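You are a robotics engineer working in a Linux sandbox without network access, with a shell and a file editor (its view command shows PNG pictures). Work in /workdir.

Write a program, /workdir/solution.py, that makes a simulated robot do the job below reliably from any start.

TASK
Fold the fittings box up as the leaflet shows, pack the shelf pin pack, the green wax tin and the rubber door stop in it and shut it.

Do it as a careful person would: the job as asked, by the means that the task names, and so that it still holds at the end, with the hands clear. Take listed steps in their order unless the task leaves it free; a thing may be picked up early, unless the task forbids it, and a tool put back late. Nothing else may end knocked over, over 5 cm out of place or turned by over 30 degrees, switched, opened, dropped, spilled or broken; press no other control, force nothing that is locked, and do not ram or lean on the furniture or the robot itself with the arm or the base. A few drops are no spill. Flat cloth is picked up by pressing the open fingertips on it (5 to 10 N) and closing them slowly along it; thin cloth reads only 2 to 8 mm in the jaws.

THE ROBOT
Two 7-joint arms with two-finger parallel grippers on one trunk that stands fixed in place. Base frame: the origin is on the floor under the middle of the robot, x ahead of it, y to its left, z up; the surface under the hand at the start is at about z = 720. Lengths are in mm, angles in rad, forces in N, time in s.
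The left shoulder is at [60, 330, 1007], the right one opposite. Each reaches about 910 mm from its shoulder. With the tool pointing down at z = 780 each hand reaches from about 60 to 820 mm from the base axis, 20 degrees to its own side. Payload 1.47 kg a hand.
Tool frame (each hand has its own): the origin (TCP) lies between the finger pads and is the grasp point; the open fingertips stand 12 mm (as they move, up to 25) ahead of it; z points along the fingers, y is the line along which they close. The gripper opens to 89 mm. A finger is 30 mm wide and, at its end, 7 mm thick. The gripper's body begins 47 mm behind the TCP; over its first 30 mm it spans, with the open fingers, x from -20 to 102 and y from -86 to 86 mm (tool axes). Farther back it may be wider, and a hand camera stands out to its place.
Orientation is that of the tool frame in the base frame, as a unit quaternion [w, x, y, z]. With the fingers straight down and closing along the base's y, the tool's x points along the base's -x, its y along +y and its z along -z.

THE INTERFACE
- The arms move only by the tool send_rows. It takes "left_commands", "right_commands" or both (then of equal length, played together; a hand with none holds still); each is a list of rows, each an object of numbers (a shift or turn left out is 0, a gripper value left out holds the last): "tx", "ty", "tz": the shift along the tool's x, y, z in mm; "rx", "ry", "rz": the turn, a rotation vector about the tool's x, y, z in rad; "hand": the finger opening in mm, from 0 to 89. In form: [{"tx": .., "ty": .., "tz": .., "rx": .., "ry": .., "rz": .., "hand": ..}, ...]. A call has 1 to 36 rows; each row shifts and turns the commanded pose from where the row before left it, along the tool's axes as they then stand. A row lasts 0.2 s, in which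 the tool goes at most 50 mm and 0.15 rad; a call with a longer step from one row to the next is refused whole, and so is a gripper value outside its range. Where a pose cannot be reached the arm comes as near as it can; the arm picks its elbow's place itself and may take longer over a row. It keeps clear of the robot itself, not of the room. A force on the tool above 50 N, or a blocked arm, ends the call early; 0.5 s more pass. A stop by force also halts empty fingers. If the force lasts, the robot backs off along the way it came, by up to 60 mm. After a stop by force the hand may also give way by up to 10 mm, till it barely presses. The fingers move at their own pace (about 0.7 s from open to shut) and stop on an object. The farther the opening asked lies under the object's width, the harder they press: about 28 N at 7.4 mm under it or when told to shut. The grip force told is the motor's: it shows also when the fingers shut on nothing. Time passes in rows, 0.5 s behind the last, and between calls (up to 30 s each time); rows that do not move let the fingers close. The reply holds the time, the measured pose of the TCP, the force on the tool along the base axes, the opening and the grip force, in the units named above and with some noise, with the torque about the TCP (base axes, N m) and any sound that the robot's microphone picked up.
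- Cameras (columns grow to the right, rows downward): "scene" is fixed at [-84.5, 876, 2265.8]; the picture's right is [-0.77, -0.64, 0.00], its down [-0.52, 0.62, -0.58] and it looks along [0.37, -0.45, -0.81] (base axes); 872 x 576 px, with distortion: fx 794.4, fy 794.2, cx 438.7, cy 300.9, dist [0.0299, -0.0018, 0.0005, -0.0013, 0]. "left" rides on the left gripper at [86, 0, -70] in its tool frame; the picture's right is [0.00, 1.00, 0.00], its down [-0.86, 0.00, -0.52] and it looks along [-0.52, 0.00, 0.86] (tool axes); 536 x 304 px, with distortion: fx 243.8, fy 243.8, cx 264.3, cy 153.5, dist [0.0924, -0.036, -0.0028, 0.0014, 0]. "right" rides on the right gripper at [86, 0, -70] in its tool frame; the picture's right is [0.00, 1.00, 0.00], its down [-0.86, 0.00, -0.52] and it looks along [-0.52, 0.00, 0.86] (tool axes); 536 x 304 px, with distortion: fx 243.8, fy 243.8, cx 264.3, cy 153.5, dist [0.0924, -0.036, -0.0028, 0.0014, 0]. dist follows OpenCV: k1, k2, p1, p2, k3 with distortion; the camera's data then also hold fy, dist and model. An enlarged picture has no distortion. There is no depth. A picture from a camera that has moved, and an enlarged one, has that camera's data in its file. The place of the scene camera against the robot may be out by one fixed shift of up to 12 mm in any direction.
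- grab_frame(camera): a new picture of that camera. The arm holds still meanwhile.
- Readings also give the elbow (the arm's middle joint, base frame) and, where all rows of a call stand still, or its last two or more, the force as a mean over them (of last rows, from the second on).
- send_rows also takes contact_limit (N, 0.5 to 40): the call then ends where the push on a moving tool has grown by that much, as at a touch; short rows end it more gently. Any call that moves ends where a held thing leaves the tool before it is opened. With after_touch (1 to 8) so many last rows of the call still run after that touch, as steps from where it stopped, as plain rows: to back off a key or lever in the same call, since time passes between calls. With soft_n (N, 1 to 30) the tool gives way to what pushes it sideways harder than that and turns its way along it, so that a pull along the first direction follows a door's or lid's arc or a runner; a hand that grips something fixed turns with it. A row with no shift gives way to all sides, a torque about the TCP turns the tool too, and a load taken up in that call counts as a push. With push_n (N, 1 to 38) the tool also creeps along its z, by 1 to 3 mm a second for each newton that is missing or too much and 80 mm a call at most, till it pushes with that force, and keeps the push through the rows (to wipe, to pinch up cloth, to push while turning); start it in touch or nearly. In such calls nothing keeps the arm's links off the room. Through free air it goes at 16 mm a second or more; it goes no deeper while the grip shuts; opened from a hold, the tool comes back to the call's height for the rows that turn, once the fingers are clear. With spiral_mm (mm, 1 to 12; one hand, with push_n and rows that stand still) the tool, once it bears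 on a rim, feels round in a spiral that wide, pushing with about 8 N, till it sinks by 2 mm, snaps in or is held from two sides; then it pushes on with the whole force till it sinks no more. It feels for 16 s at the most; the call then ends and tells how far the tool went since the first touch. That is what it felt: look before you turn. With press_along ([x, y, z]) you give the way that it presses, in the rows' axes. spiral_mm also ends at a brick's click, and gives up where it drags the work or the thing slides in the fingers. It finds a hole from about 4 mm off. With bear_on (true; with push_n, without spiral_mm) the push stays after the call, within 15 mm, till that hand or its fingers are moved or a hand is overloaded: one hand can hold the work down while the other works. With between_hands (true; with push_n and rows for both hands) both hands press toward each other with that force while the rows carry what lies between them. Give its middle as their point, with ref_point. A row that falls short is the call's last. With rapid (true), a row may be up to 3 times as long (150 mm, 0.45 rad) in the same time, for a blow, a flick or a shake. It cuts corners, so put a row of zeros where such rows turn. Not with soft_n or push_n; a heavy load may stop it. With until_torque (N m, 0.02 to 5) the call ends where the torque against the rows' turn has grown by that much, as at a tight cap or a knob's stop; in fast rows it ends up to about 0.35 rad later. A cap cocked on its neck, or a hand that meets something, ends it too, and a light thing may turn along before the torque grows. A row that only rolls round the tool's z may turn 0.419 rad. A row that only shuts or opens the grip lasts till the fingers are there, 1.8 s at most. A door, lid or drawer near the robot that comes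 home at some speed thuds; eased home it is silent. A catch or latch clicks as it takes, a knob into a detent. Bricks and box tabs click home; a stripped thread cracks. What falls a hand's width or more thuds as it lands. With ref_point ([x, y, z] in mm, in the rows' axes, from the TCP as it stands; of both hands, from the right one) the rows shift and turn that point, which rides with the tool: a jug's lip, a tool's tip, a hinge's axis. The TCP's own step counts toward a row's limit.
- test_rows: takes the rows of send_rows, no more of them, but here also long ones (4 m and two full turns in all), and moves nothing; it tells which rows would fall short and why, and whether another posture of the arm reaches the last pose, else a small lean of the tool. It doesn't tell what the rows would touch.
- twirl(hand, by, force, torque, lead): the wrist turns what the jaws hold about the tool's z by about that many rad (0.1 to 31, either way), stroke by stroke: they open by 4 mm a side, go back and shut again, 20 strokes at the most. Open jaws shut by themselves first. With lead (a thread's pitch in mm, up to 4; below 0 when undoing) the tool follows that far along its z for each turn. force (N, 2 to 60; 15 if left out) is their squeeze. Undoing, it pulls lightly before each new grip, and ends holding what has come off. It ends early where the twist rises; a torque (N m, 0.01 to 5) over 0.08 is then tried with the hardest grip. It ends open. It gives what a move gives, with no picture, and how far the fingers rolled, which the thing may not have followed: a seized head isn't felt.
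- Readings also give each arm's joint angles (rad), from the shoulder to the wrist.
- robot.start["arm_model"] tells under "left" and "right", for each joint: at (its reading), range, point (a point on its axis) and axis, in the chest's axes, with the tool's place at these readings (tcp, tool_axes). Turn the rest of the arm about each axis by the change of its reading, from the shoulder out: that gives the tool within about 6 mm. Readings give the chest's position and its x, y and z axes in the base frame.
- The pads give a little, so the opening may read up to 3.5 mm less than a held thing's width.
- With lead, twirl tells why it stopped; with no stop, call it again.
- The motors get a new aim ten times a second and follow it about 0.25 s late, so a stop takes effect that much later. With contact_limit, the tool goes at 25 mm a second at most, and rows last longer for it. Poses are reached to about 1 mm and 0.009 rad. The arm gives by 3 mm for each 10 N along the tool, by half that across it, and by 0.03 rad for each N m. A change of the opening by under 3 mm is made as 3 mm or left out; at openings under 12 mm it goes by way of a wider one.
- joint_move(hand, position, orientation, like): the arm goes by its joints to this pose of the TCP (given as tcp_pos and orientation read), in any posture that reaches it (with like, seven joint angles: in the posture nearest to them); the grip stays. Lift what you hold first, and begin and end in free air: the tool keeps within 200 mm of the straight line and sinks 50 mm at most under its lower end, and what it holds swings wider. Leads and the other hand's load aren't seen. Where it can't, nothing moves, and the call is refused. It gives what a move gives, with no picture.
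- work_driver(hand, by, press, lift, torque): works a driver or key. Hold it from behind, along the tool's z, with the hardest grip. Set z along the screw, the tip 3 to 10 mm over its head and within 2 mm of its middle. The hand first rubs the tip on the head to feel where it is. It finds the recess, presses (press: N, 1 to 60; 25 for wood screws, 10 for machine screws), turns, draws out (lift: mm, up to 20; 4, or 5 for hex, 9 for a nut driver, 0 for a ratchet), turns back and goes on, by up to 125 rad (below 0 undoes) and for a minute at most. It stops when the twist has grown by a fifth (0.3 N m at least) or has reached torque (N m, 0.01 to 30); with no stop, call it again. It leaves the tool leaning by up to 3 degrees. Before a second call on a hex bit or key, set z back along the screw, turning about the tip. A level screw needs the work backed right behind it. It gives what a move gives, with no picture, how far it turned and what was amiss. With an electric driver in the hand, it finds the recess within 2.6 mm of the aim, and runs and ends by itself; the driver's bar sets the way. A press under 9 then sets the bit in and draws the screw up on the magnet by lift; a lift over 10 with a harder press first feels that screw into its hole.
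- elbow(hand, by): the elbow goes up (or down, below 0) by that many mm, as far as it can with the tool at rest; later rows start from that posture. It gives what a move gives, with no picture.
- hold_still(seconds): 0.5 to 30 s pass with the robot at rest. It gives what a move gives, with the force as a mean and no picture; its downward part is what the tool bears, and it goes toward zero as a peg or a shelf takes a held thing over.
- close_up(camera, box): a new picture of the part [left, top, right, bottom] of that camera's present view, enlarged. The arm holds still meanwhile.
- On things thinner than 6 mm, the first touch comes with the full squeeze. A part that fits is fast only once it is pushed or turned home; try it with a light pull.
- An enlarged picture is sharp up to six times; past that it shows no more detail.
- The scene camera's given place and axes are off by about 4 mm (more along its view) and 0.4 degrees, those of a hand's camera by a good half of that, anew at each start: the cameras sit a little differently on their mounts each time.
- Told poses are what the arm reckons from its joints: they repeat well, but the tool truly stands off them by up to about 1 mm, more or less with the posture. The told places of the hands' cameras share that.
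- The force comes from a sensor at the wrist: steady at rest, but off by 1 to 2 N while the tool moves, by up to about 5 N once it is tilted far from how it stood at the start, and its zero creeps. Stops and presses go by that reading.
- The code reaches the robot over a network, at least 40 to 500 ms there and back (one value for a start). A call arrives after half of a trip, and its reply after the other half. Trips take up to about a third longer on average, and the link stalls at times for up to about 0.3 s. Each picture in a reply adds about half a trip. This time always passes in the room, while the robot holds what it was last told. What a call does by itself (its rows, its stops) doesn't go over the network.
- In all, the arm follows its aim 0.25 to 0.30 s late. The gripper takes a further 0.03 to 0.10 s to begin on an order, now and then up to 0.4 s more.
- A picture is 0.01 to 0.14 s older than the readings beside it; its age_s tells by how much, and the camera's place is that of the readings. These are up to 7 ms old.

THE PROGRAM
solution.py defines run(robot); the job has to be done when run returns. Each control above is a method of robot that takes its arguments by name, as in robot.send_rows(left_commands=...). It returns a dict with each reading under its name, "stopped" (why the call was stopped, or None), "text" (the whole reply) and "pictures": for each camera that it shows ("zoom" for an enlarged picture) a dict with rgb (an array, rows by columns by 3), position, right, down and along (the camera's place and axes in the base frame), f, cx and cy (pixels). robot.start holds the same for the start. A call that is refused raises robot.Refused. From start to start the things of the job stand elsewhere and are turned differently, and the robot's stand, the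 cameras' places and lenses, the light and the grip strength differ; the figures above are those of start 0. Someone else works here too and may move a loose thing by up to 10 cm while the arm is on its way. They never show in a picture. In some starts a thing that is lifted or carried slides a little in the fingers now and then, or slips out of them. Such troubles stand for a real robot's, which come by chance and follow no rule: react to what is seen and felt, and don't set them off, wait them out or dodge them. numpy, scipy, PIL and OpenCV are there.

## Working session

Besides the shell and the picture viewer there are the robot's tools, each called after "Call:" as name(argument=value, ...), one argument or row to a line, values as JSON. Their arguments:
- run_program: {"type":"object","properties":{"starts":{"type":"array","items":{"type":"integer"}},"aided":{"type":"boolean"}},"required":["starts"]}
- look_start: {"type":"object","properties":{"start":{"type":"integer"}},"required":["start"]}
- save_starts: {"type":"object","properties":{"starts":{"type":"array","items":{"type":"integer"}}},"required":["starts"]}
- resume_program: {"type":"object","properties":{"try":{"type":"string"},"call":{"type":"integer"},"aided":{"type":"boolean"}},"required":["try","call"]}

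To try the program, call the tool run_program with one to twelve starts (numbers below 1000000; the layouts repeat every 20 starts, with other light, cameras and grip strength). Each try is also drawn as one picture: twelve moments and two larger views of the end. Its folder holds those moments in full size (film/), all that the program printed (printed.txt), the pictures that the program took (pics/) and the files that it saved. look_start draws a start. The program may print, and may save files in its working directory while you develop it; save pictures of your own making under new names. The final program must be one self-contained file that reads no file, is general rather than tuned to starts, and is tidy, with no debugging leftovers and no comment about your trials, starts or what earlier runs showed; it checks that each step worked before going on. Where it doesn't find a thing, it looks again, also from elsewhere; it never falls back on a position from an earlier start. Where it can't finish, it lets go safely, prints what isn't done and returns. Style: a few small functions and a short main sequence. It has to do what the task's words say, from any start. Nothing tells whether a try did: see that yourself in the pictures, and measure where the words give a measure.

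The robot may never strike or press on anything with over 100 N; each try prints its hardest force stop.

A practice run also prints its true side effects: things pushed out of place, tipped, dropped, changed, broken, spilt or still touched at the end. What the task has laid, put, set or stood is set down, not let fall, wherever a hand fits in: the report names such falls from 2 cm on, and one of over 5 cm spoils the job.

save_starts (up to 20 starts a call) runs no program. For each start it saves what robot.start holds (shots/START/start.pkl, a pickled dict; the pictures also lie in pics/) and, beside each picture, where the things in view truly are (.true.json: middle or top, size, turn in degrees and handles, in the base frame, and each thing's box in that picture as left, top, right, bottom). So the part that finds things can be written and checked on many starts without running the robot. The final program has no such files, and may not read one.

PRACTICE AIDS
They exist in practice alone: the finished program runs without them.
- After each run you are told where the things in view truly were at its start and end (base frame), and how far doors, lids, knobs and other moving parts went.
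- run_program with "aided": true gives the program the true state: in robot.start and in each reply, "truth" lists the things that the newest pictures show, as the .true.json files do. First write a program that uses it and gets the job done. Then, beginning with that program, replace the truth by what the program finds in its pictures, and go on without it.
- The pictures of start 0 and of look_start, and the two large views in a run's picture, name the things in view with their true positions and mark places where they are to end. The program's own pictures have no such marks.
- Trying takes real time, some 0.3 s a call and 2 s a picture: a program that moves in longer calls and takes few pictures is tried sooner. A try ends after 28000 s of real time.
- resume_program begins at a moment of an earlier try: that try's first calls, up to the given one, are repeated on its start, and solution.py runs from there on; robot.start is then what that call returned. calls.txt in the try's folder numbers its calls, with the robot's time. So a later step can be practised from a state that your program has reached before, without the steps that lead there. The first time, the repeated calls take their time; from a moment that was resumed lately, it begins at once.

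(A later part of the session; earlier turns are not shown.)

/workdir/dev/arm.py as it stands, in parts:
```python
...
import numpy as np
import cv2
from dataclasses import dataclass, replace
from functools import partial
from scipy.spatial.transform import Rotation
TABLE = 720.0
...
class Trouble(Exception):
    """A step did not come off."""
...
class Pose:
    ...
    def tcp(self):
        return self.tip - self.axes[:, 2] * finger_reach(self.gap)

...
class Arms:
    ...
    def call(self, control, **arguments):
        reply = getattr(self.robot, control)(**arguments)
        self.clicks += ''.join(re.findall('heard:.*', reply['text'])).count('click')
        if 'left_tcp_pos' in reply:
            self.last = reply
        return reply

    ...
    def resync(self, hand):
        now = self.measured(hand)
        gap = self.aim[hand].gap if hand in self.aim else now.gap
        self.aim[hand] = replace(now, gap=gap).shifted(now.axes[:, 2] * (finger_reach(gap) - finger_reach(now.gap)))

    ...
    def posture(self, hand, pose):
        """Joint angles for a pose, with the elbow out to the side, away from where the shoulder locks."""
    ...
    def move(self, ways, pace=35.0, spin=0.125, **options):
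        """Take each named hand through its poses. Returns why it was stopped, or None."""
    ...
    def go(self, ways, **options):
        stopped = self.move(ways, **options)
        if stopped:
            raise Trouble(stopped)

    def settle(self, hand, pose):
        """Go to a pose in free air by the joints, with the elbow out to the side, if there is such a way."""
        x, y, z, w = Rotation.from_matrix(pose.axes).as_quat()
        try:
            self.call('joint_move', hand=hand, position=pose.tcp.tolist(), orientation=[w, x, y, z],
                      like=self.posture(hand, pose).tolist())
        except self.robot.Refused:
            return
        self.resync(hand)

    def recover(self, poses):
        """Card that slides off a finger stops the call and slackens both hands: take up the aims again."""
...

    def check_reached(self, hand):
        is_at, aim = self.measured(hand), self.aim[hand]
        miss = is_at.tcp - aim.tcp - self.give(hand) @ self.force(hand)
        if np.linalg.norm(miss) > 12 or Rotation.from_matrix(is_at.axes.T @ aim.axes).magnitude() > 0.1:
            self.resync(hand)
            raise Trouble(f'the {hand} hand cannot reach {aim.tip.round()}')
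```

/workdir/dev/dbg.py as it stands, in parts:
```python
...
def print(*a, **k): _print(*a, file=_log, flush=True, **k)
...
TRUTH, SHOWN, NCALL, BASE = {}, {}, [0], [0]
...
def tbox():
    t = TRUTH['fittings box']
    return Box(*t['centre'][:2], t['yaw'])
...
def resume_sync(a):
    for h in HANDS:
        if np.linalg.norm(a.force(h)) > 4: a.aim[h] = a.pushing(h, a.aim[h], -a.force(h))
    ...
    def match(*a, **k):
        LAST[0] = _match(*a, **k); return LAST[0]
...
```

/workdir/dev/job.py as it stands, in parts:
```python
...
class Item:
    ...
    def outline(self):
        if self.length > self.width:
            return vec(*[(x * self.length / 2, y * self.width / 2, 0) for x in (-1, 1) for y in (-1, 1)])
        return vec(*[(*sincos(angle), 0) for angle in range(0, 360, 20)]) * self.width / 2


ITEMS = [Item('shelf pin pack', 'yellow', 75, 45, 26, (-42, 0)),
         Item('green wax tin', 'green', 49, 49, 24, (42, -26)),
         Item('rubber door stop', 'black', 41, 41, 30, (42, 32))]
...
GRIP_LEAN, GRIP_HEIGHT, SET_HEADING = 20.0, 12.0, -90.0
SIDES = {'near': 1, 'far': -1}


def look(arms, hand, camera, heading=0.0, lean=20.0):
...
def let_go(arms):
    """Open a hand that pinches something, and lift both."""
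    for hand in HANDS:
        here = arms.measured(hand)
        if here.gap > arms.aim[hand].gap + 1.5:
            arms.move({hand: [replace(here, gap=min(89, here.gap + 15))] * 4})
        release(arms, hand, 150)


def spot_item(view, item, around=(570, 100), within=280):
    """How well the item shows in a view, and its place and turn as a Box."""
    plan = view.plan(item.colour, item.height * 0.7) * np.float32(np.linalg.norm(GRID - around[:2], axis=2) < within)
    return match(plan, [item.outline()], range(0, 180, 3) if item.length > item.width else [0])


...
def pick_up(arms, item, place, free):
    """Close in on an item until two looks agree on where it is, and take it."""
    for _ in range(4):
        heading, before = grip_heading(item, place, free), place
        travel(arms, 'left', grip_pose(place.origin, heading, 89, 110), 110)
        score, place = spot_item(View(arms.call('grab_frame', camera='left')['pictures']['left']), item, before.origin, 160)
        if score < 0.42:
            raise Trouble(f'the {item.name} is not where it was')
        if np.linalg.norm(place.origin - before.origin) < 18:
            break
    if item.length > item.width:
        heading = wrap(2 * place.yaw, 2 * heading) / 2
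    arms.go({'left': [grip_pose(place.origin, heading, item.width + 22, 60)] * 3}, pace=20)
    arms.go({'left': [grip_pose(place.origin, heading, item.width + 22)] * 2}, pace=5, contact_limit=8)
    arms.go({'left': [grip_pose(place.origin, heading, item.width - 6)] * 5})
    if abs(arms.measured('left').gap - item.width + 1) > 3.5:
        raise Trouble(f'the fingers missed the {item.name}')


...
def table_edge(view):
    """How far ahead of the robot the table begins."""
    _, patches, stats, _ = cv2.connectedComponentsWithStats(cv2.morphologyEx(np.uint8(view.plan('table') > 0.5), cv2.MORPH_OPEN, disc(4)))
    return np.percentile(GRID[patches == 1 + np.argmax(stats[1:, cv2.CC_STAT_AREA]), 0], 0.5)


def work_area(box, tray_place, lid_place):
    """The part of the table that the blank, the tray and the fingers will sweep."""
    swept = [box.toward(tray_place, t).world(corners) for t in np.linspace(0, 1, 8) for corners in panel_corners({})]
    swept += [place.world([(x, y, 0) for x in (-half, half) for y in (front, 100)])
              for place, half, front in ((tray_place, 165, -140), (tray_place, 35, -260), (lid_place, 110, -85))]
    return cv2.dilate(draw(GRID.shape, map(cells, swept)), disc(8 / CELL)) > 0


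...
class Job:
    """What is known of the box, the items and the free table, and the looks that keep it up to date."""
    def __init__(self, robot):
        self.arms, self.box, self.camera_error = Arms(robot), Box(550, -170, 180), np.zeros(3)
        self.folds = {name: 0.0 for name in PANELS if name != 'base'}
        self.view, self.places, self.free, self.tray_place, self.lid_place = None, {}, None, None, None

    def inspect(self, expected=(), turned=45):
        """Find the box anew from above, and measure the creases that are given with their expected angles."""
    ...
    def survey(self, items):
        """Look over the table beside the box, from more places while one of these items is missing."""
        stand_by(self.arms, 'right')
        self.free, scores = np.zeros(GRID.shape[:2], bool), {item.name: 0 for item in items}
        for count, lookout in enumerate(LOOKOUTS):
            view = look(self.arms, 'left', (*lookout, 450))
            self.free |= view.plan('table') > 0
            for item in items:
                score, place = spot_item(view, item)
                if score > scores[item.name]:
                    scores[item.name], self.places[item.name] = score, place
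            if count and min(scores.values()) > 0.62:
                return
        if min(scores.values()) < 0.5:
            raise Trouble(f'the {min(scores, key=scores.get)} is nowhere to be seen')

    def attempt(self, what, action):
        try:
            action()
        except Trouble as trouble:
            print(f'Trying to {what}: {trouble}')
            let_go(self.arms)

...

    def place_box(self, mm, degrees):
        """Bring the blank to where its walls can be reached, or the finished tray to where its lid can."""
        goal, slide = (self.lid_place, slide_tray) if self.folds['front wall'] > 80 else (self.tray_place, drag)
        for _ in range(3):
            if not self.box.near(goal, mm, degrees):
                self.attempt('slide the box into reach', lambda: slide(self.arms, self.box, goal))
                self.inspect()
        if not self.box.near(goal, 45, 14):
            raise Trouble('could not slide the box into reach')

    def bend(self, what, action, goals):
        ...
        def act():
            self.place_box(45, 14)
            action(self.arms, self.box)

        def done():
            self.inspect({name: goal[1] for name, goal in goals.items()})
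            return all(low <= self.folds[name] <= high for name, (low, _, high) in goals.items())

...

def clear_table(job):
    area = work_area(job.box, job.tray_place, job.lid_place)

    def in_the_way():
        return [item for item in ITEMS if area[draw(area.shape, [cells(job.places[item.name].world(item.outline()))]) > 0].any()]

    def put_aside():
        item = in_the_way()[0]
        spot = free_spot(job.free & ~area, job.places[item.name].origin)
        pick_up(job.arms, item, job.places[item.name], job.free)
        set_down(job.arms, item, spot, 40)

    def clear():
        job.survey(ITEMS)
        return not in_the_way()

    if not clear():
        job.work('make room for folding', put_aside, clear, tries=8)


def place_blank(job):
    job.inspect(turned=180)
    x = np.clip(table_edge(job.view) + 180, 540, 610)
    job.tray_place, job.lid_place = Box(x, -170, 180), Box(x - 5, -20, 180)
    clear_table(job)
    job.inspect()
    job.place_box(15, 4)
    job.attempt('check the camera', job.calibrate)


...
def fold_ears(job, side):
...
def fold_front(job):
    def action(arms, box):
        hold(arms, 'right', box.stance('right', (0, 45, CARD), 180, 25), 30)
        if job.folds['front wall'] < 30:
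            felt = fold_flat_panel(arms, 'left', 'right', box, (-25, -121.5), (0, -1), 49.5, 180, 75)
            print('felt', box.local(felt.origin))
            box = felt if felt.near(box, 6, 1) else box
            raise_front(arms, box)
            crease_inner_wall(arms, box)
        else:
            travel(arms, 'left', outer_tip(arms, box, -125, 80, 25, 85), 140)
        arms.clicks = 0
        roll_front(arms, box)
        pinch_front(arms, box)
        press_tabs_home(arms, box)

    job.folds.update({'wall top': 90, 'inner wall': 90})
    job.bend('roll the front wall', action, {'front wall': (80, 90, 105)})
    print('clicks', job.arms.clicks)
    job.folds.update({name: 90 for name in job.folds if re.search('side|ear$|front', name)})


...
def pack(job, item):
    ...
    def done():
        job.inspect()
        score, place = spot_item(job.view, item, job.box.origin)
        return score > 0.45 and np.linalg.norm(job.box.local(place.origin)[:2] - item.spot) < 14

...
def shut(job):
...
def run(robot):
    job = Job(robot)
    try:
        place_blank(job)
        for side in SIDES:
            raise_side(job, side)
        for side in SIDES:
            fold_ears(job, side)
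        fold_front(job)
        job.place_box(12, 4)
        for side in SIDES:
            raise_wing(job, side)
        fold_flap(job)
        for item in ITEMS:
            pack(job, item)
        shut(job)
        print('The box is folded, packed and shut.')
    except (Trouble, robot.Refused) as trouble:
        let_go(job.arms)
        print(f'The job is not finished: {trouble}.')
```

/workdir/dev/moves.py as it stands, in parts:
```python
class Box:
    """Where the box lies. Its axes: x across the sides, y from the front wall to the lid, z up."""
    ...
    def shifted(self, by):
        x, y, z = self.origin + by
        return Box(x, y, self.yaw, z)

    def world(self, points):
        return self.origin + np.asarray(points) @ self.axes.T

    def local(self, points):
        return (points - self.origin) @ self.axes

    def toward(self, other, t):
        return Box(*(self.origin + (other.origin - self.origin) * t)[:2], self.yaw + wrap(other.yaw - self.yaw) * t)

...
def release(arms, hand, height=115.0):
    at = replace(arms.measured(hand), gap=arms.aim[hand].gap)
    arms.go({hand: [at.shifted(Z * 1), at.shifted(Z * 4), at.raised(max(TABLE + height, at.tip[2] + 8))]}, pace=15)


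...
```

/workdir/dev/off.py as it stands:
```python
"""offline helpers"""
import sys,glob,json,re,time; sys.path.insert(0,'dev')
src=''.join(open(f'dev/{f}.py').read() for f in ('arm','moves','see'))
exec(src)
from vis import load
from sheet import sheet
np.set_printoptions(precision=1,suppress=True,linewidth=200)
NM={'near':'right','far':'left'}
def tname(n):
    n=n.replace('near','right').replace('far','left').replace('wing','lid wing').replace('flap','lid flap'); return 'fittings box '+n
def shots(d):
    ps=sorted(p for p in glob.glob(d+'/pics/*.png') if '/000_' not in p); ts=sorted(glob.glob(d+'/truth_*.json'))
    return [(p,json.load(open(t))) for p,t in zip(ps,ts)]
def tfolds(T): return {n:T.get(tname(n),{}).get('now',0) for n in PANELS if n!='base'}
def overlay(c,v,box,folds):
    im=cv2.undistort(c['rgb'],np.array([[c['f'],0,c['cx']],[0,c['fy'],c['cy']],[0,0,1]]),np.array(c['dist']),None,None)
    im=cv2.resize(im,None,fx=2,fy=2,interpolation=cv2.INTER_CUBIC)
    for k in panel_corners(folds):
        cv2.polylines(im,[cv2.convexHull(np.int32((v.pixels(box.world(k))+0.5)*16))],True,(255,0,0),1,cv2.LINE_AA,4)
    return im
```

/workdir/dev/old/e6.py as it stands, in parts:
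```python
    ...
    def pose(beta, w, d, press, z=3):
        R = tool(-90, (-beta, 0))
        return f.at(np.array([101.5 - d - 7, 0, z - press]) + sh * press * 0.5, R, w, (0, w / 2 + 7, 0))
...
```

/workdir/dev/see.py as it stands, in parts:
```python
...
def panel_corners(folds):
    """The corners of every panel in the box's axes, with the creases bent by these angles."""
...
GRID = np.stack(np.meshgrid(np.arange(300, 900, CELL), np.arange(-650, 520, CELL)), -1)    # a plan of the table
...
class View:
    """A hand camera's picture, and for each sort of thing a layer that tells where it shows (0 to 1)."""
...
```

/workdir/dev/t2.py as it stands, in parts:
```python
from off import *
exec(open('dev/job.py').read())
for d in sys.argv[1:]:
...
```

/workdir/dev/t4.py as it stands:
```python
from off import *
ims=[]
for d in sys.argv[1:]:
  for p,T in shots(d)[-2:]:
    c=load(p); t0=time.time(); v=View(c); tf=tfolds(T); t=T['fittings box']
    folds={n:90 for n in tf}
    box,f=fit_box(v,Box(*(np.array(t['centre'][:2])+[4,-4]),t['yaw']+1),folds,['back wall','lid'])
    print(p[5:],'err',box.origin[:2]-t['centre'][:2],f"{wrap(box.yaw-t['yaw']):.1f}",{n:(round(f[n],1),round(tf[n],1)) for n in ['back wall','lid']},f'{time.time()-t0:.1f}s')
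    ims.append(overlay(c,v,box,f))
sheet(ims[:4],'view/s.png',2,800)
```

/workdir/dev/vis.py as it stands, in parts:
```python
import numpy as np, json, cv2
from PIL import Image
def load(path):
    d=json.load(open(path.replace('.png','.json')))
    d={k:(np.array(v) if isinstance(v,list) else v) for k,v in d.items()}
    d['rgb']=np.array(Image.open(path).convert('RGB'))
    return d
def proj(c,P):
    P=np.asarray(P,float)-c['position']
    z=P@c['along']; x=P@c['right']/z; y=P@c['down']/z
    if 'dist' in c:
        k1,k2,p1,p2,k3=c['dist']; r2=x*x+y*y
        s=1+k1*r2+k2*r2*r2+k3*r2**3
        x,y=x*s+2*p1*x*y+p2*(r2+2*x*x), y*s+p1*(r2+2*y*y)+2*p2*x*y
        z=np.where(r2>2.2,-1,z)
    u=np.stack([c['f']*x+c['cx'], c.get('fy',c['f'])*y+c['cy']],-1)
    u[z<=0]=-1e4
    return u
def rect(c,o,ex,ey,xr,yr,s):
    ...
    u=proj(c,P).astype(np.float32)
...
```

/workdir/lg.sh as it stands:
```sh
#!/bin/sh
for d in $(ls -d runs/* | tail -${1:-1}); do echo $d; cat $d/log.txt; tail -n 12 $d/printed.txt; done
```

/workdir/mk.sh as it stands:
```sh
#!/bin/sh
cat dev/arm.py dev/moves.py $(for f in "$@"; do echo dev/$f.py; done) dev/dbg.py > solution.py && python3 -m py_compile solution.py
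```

```bash
cd /workdir; cp dev/job.py dev/job_080.py; cp dev/moves.py dev/moves_080.py; cp dev/arm.py dev/arm_080.py
python3 - <<'E'
import re
def sub(f,a,b):
    s=open(f).read(); assert s.count(a)==1,(f,a,s.count(a)); open(f,'w').write(s.replace(a,b))
A,J='dev/arm.py','dev/job.py'
sub(A,"import cv2\nfrom dataclasses","import cv2\nfrom contextlib import suppress\nfrom dataclasses")
sub(A,"""        reply = getattr(self.robot, control)(**arguments)
""","""        try:
            reply = getattr(self.robot, control)(**arguments)
        except self.robot.Refused as refusal:
            raise Trouble(f'{control} was refused: {refusal}')
""")
sub(A,"""        try:
            self.call('joint_move', hand=hand, position=pose.tcp.tolist(), orientation=[w, x, y, z],
                      like=self.posture(hand, pose).tolist())
        except self.robot.Refused:
            return
        self.resync(hand)
""","""        with suppress(Trouble):
            self.call('joint_move', hand=hand, position=pose.tcp.tolist(), orientation=[w, x, y, z],
                      like=self.posture(hand, pose).tolist())
            self.resync(hand)
""")
sub(A,"""    def check_reached(self, hand):
""","""    def check_reached(self, hand):
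        \"\"\"Falling short does no harm high above the work, but it does near it.\"\"\"
""")
sub(A,"""            raise Trouble(f'the {hand} hand cannot reach {aim.tip.round()}')""","""            if aim.tip[2] < TABLE + 105:
                raise Trouble(f'the {hand} hand cannot reach {aim.tip.round()}')""")
sub(J,"""        if here.gap > arms.aim[hand].gap + 1.5:
            arms.move({hand: [replace(here, gap=min(89, here.gap + 15))] * 4})
        release(arms, hand, 150)
""","""        with suppress(Trouble):
            if here.gap > arms.aim[hand].gap + 1.5:
                arms.move({hand: [replace(here, gap=min(89, here.gap + 15))] * 4})
            release(arms, hand, 150)
""")
sub(J,"SIDES = {'near': 1, 'far': -1}\n","SIDES = {'near': 1, 'far': -1}\nTRAY_PLACE = Box(542, -172, 180)    # where both hands reach all round the tray\n")
sub(J,"""def work_area(box, tray_place, lid_place):""","""def work_area(box, blank_place, lid_place):""")
sub(J,"""    swept = [box.toward(tray_place, t).world(corners) for t in np.linspace(0, 1, 8) for corners in panel_corners({})]
    swept += [place.world([(x, y, 0) for x in (-half, half) for y in (front, 100)])
              for place, half, front in ((tray_place, 165, -140), (tray_place, 35, -260), (lid_place, 110, -85))]
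""","""    swept = [box.toward(blank_place, t).world(corners) for t in np.linspace(0, 1, 8) for corners in panel_corners({})]
    swept += [place.world([(x, y, 0) for x in (-half, half) for y in (front, 100)]) for place, half, front
              in ((blank_place, 165, -140), (TRAY_PLACE, 165, -140), (TRAY_PLACE, 40, -260), (lid_place, 110, -85))]
""")
sub(J,"""        self.view, self.places, self.free, self.tray_place, self.lid_place = None, {}, None, None, None
""","""        self.view, self.places, self.free, self.goal, self.lid_place = None, {}, None, None, None
""")
sub(J,"""    def place_box(self, mm, degrees):
        \"\"\"Bring the blank to where its walls can be reached, or the finished tray to where its lid can.\"\"\"
        goal, slide = (self.lid_place, slide_tray) if self.folds['front wall'] > 80 else (self.tray_place, drag)
""","""    def place_box(self, goal, mm, degrees):
        \"\"\"Slide the box to where the next creases can be reached, unless it is that near already.\"\"\"
        self.goal, slide = goal, slide_tray if self.folds['front wall'] > 80 else drag
""")
sub(J,"            self.place_box(45, 14)\n","            self.place_box(self.goal, 28, 9)\n")
sub(J,"def clear_table(job):\n    area = work_area(job.box, job.tray_place, job.lid_place)\n\n","def clear_table(job, area):\n")
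sub(J,"""    job.inspect(turned=180)
    x = np.clip(table_edge(job.view) + 180, 540, 610)
    job.tray_place, job.lid_place = Box(x, -170, 180), Box(x - 5, -20, 180)
    clear_table(job)
    job.inspect()
    job.place_box(15, 4)
""","""    \"\"\"Bring the blank square to the robot, far enough from the table's edge for a finger to get behind its near side.\"\"\"
    job.inspect(turned=180)
    x = np.clip(table_edge(job.view) + 175, 542, 610)
    blank_place, job.lid_place = Box(x, -170, 180), Box(max(x - 10, 542), -20, 180)
    clear_table(job, work_area(job.box, blank_place, job.lid_place))
    job.inspect()
    job.place_box(blank_place, 15, 4)
""")
sub(J,"""        for side in SIDES:
            fold_ears(job, side)
        fold_front(job)
        job.place_box(12, 4)
""","""        fold_ears(job, 'near')
        job.place_box(TRAY_PLACE, 20, 5)
        fold_ears(job, 'far')
        fold_front(job)
        job.place_box(job.lid_place, 12, 4)
""")
sub(J,"    except (Trouble, robot.Refused) as trouble:","    except Trouble as trouble:")
E
cat > dev/t8.py <<'E'
from off import *
exec(open('dev/job.py').read())
rows=[]
for d in sorted(glob.glob('runs/07[47]*')+glob.glob('runs/080*')):
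    for p,T in shots(d):
        if 'left' not in p: continue
        c=load(p)
        if c['position'][2]<1100: continue
        v=View(c)
        for it in ITEMS:
            t=T.get(it.name)
            if not t: continue
            o=[]
            for within in (280,330):
                plan=v.plan(it.colour,it.height*.7)*np.float32(np.linalg.norm(GRID-(570,100),axis=2)<within)
                plan[np.linalg.norm(GRID-t['centre'][:2],axis=2)<55]=-1
                s,b=match(plan,[it.outline()],range(0,180,15) if it.length>it.width else [0]); o.append((round(s,2),b.origin[:2].round().tolist()))
            if o[1][0]>0.42: print(p[5:],it.colour,o)
E
time python3 dev/t8.py 2>&1 | tail -60
```

```text
074_start12/pics/020_left.png black [(0.52, [362.0, 72.0]), (0.52, [362.0, 72.0])]
074_start12/pics/048_left.png black [(0.53, [362.0, 72.0]), (0.53, [362.0, 72.0])]
074_start12/pics/069_left.png black [(0.56, [354.0, 128.0]), (0.56, [354.0, 128.0])]
074_start12/pics/076_left.png black [(0.51, [364.0, 70.0]), (0.51, [364.0, 70.0])]
074_start12/pics/455_left.png black [(0.54, [362.0, 70.0]), (0.54, [362.0, 70.0])]
074_start12/pics/479_left.png black [(0.56, [354.0, 128.0]), (0.56, [354.0, 128.0])]
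074_start2/pics/492_left.png black [(0.63, [586.0, 78.0]), (0.63, [586.0, 78.0])]
074_start2/pics/495_left.png black [(0.6, [588.0, 78.0]), (0.6, [588.0, 78.0])]
074_start2/pics/516_left.png black [(0.63, [584.0, 76.0]), (0.63, [584.0, 76.0])]
074_start2/pics/519_left.png black [(0.61, [590.0, 78.0]), (0.61, [590.0, 78.0])]
077_start5/pics/674_left.png black [(0.57, [346.0, 126.0]), (0.57, [346.0, 126.0])]
077_start5/pics/742_left.png black [(0.4, [346.0, 130.0]), (0.44, [324.0, -4.0])]
077_start7/pics/034_left.png black [(0.51, [356.0, 24.0]), (0.51, [356.0, 24.0])]
077_start7/pics/054_left.png black [(0.49, [356.0, 26.0]), (0.49, [356.0, 26.0])]
077_start7/pics/585_left.png black [(0.57, [348.0, 0.0]), (0.56, [348.0, 0.0])]
077_start7/pics/635_left.png black [(0.52, [356.0, 26.0]), (0.52, [356.0, 26.0])]
077_start9/pics/542_left.png black [(0.5, [622.0, 78.0]), (0.5, [622.0, 78.0])]
077_start9/pics/545_left.png black [(0.55, [624.0, 78.0]), (0.55, [624.0, 78.0])]
080_start11/pics/450_left.png black [(0.61, [454.0, 80.0]), (0.61, [454.0, 80.0])]
080_start11/pics/473_left.png black [(0.5, [616.0, 76.0]), (0.5, [616.0, 76.0])]
080_start19/pics/453_left.png black [(0.46, [466.0, 74.0]), (0.46, [466.0, 74.0])]
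080_start5/pics/493_left.png black [(0.56, [346.0, 126.0]), (0.56, [346.0, 126.0])]
080_start5/pics/517_left.png black [(0.41, [346.0, 130.0]), (0.45, [324.0, -6.0])]
080_start5/pics/520_left.png black [(0.46, [358.0, 24.0]), (0.46, [358.0, 24.0])]
080_start5/pics/544_left.png black [(0.43, [358.0, 24.0]), (0.43, [358.0, 24.0])]
real	0m49.563s
user	0m49.670s
sys	0m0.660s
```

```bash
cd /workdir; python3 - <<'E'
def sub(f,a,b):
    s=open(f).read(); assert s.count(a)==1,(f,a,s.count(a)); open(f,'w').write(s.replace(a,b))
J='dev/job.py'
sub(J,'''def spot_item(view, item, around=(570, 100), within=280):
    """How well the item shows in a view, and its place and turn as a Box."""
    plan = view.plan(item.colour, item.height * 0.7) * np.float32(np.linalg.norm(GRID - around[:2], axis=2) < within)
''','''def around(point, radius):
    return np.linalg.norm(GRID - point[:2], axis=2) < radius


def spot_item(view, item, region):
    """How well the item shows in a region of the table, and its place and turn as a Box."""
    plan = view.plan(item.colour, item.height * 0.7) * np.float32(region)
''')
sub(J,"item, before.origin, 160)","item, around(before.origin, 160))")
sub(J,"score, place = spot_item(view, item)\n","score, place = spot_item(view, item, around((570, 100), 330) & (GRID[..., 0] > self.edge))\n")
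sub(J,"spot_item(job.view, item, job.box.origin)","spot_item(job.view, item, around(job.box.origin, 160))")
sub(J,"min(scores.values()) > 0.62","min(scores.values()) > 0.7")
sub(J,"self.view, self.places, self.free, self.goal, self.lid_place = None, {}, None, None, None","self.places = {}\n        self.view = self.edge = self.free = self.goal = self.lid_place = None")
sub(J,"    x = np.clip(table_edge(job.view) + 175, 542, 610)\n","    job.edge = table_edge(job.view)\n    x = np.clip(job.edge + 175, 542, 610)\n")
E
python3 dev/t4.py runs/080_start19 runs/080_start5; grep -n "shut_lid\|press_lid" runs/080_start19/log.txt | grep -v "travel:" | cut -c1-200
```

```text
080_start19/pics/562_right.png err [-5.  -1.2] -0.0 {'back wall': (88.4, 87.0), 'lid': (90, 94.0)} 0.3s
080_start19/pics/568_right.png err [-0.4  0.4] -0.2 {'back wall': (102.4, 87.3), 'lid': (90, 94.0)} 0.3s
080_start5/pics/608_right.png err [0.4 0.6] -0.1 {'back wall': (84.4, 87.3), 'lid': (90, 94.1)} 0.3s
080_start5/pics/613_right.png err [ 3. -2.] -0.1 {'back wall': (106.4, 87.3), 'lid': (90, 94.1)} 0.3s
527:[480] shut_lid:557<action:1062 L(-38,-69,48.2) F(-0,-0,28) R(-2,264,56.7) F(-0,-0,-0)   
528:[481] shut_lid:558<action:1062 L(-38,-69,48.2) F(-0,-0,28) R(-2,237,45.7) F(-0,-0,-0)   
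529:[482] shut_lid:559<action:1062 L(-38,-69,48.4) F(-0,0,28) R(-0,83,165.2) F(0,1,0)  back_wall=84 lid=7 
530:[483] shut_lid:560<action:1062 L(-38,-69,48.4) F(0,-0,28) R(0,72,83.3) F(-0,1,2) w85.5  back_wall=91 Lback_ear=90 lid=29 Rback_ear=90 
531:[484] release:289<shut_lid:561 L(-38,-69,60.0) F(0,0,0)   
532:[485] shut_lid:562<action:1062 L(0,-129,80.1) F(0,0,-0)   
533:[486] shut_lid:563<action:1062 R(0,51,57.3) F(-0,-0,2) w83.2  lid=64 box=(548,-13,721,180,0) pack=(588,-10,736,91,0) tin=(505,13,735,219,0) stop=(504,-41,738,243,0) 
534:[487] shut_lid:564<action:1062 L(-0,-86,113.3) F(0,0,0)   
535:[488] shut_lid:565<action:1062 L(-0,-59,78.7) F(-0,-6,1) R(0,44,56.6) F(0,5,1) w83.2  back_wall=85 Lback_ear=89 lid=74 lid_flap=102 Rback_ear=89 box=(548,-22,721,180,0) pack=(588,-19,736,91,0) tin
536:[489] shut_lid:566<action:1062 L(0,-67,58.8) F(-0,-5,-1) R(-0,41,51.9) F(1,5,4) w82.0  back_wall=86 lid=81 lid_flap=95 
537:[490] shut_lid:568<action:1062 L(1,-100,63.3) F(0,0,0) R(-0,42,51.8) F(-0,1,3) w81.2  lid_flap=91 box=(548,-20,721,180,0) pack=(588,-16,736,91,0) tin=(505,8,735,219,0) stop=(504,-47,738,243,0) 
538:[491] shut_lid:569<action:1062 R(1,41,43.3) F(0,-0,2) w78.4  back_wall=87 lid=91 lid_flap=88 
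539:[492] shut_lid:570<action:1062 R(1,45,124.4) F(-0,0,0) w85.2   
546:[499] press_lid:577<action:1064 R(0,-39,45.7) F(-0,-0,1)  lid=94 lid_flap=86 
547:[500] release:289<press_lid:578 R(0,-39,116.3) F(-0,-0,0)   
```

View /workdir/view/s.png

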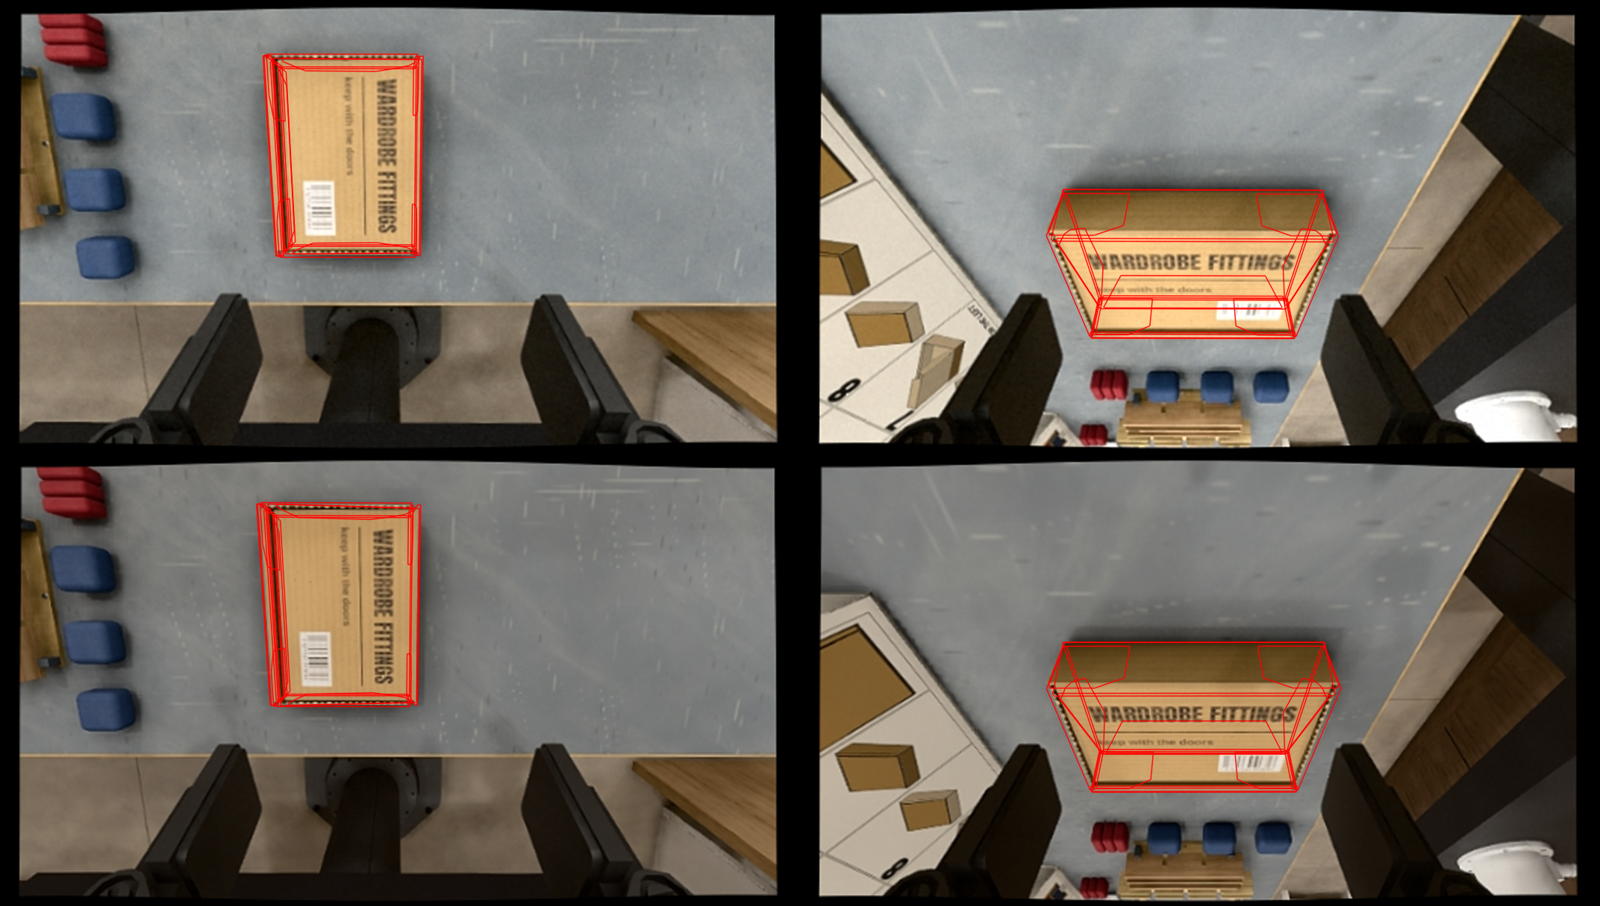

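```bash
cd /workdir; cat > dev/e.py <<'E'

def run(robot):
    job = Job(robot); arms = job.arms
    BASE[0] = 490
    resume_sync(arms)
    job.box = tbox()
    job.folds.update({n: 90 for n in job.folds}); job.folds.update({'back wall': 0, 'lid': 0, 'flap': 50})
    r = arms.aim['right']
    arms.go({'right': [replace(r, gap=89)] * 3 + [replace(r, gap=89).shifted(Z * 100)]}, pace=8)
    release(arms, 'left', 150)
    work = job.work
    def first_check(what, action, done, tries=4):
        print('first check', done(), job.folds['back wall'], job.folds['lid'])
        work(what, action, done)
    job.work = first_check
    shut(job)
    print('end', job.folds)
E
./mk.sh see job e; sed -n 488,493p runs/080_start19/calls.txt | cut -c1-150
```

```text
488 1106.9 s send_rows
489 1109.6 s send_rows
490 1111.8 s send_rows
491 1113.7 s send_rows
492 1118.0 s send_rows
493 1119.0 s send_rows
```

Call:
resume_program(
  try="080_start19",
  call=490,
  aided=true,
)

```text
start 19: the program ran to its end; ended at 1178 s after 31 calls; force stops 0; side effects: none; picture: runs/081_start19/film.png
truly, at the start (base frame, mm): fittings box middle [608.0, -225.0, 721.0], turned -161.0 degrees; shelf pin pack middle [480.0, 125.0, 733.0], turned 52.0 degrees; fittings box inside top [609.0, -226.0, 723.0], turned -161.0 degrees; green wax tin middle [459.0, 9.0, 732.0], turned -151.0 degrees; rubber door stop middle [673.0, 178.0, 735.0], turned -117.0 degrees; watch cushion middle [513.0, 270.0, 737.0], turned -90.0 degrees; watch cushion middle [593.0, 270.0, 737.0], turned -90.0 degrees; watch cushion middle [433.0, 270.0, 737.0], turned -90.0 degrees; short divider middle [565.0, 340.0, 753.0], turned 0.0 degrees; short divider middle [565.0, 370.0, 753.0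], turned 0.0 degrees; ring pad middle [673.0, 270.0, 735.0], turned -90.0 degrees; short divider middle [565.0, 400.0, 753.0], turned 0.0 degrees; long divider middle [565.0, 430.0, 753.0], turned 0.0 degrees; fittings box right side middle [491.0, -265.0, 721.0], turned to 0.0 degrees (shut 90.0, open 0.0); fittings box right front ear middle [458.0, -168.0, 721.0], turned to -0.0 degrees (shut 90.0, open 0.0); long divider middle [565.0, 460.0, 753.0], turned 0.0 degrees
truly, at the end (base frame, mm): fittings box middle [548.0, -20.0, 721.0], turned -180.0 degrees; shelf pin pack middle [588.0, -16.0, 736.0], turned 91.0 degrees; fittings box inside top [548.0, -21.0, 723.0], turned -180.0 degrees; green wax tin middle [505.0, 8.0, 735.0], turned -141.0 degrees; rubber door stop middle [504.0, -47.0, 738.0], turned -117.0 degrees; watch cushion middle [433.0, 270.0, 737.0], turned -90.0 degrees; watch cushion middle [513.0, 270.0, 737.0], turned -90.0 degrees; fittings box wall top middle [548.0, 54.0, 766.0], turned to 91.3 degrees (shut 90.0, open 0.0); watch cushion middle [593.0, 270.0, 737.0], turned -90.0 degrees; short divider middle [565.0, 340.0, 753.0], turned 0.0 degrees; fittings box front wall middle [548.0, 57.0, 744.0], turned to 89.4 degrees (shut 90.0, open 0.0); fittings box inner wall middle [548.0, 50.0, 744.0], turned to 87.8 degrees (shut 90.0, open 0.0); short divider middle [565.0, 370.0, 753.0], turned 0.0 degrees; fittings box right side middle [447.0, -20.0, 744.0], turned to 90.6 degrees (shut 90.0, open 0.0); fittings box right lid wing middle [451.0, -25.0, 747.0], turned to 89.8 degrees (shut 90.0, open 0.0); short divider middle [565.0, 400.0, 753.0], turned 0.0 degrees
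truly, parts that move: fittings box right side turns from 90 (shut) to 0 (open) degrees: 0 at the start, 0 to 161.3 on the way, 90.6 at the end; fittings box right front ear turns from 90 (shut) to 0 (open) degrees: -0 at the start, -78.9 to 169 on the way, 89.6 at the end; fittings box back wall turns from 90 (shut) to 0 (open) degrees: -0 at the start, -0.1 to 90.6 on the way, 87.3 at the end; fittings box right back ear turns from 90 (shut) to 0 (open) degrees: 0 at the start, -78.9 to 169.2 on the way, 89.4 at the end; fittings box right lid wing turns from 90 (shut) to 0 (open) degrees: 0 at the start, 0 to 172 on the way, 89.8 at the end; fittings box lid turns from 90 (shut) to 0 (open) degrees: 0 at the start, -0.1 to 94.2 on the way, 94.2 at the end; fittings box lid flap turns from 90 (shut) to 0 (open) degrees: 0 at the start, 0 to 106.5 on the way, 85.4 at the end; fittings box front wall turns from 90 (shut) to 0 (open) degrees: -0 at the start, -0.6 to 90.5 on the way, 89.4 at the end
```

```bash
cd /workdir; ./lg.sh | grep -v "travel:\|stand_by" | cut -c1-170
```

```text
runs/081_start19
[491]  R(0,42,150.3) F(-0,0,0) w88.8  back_wall=86 front_wall=89 inner_wall=88 Lback_ear=89 Lfront_ear=90 Llid_wing=94 lid=81 lid_flap=91 Rback_ear=89 Rfront_ear=90 Rlid_
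[492] release:293 L(0,-100,149.8) F(-0,-0,-1)   
[493] done:1078<first_check:1122   
[498] look:755<done:1079 grab_frame  
   fit 0.57 err [-3.4 -1. ] -0.1 back_wall:86/86 lid:82/81 flap:90/91
[503] look:755<done:1081 grab_frame  
   fit 0.57 err [0.2 1.8] -0.2 back_wall:86/86 lid:81/81
first check False 86 81.2
[509] press_lid:581<action:1075 R(2,-39,45.3) F(0,0,1)  lid=94 lid_flap=85 
[510] release:293<press_lid:582 R(2,-39,115.4) F(0,0,0)   
[511] done:1078<first_check:1123   
[514] look:755<done:1079 grab_frame  
   fit 0.64 err [-3.6 -0.8] -0.1 back_wall:88/86 lid:90/94 flap:90/85
[519] look:755<done:1081 grab_frame  
   fit 0.64 err [0.  1.4] 0.1 back_wall:101/87 lid:90/94
end {'front wall': 90, 'wall top': 90, 'inner wall': 90, 'back wall': 101.2, 'lid': 90, 'flap': 90, 'near side': 90, 'near front ear': 90, 'near back ear': 90, 'near wing
```

```bash
cd /workdir; sed -i "s/            print('felt', box.local(felt.origin))\n//" dev/job.py; python3 - <<'E'
def sub(f,a,b):
    s=open(f).read(); assert s.count(a)==1,(f,a,s.count(a)); open(f,'w').write(s.replace(a,b))
sub('dev/job.py',"            print('felt', box.local(felt.origin))\n","")
sub('dev/job.py',"    print('clicks', job.arms.clicks)\n","")
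E
./mk.sh see job
```

```text
(no output)
```

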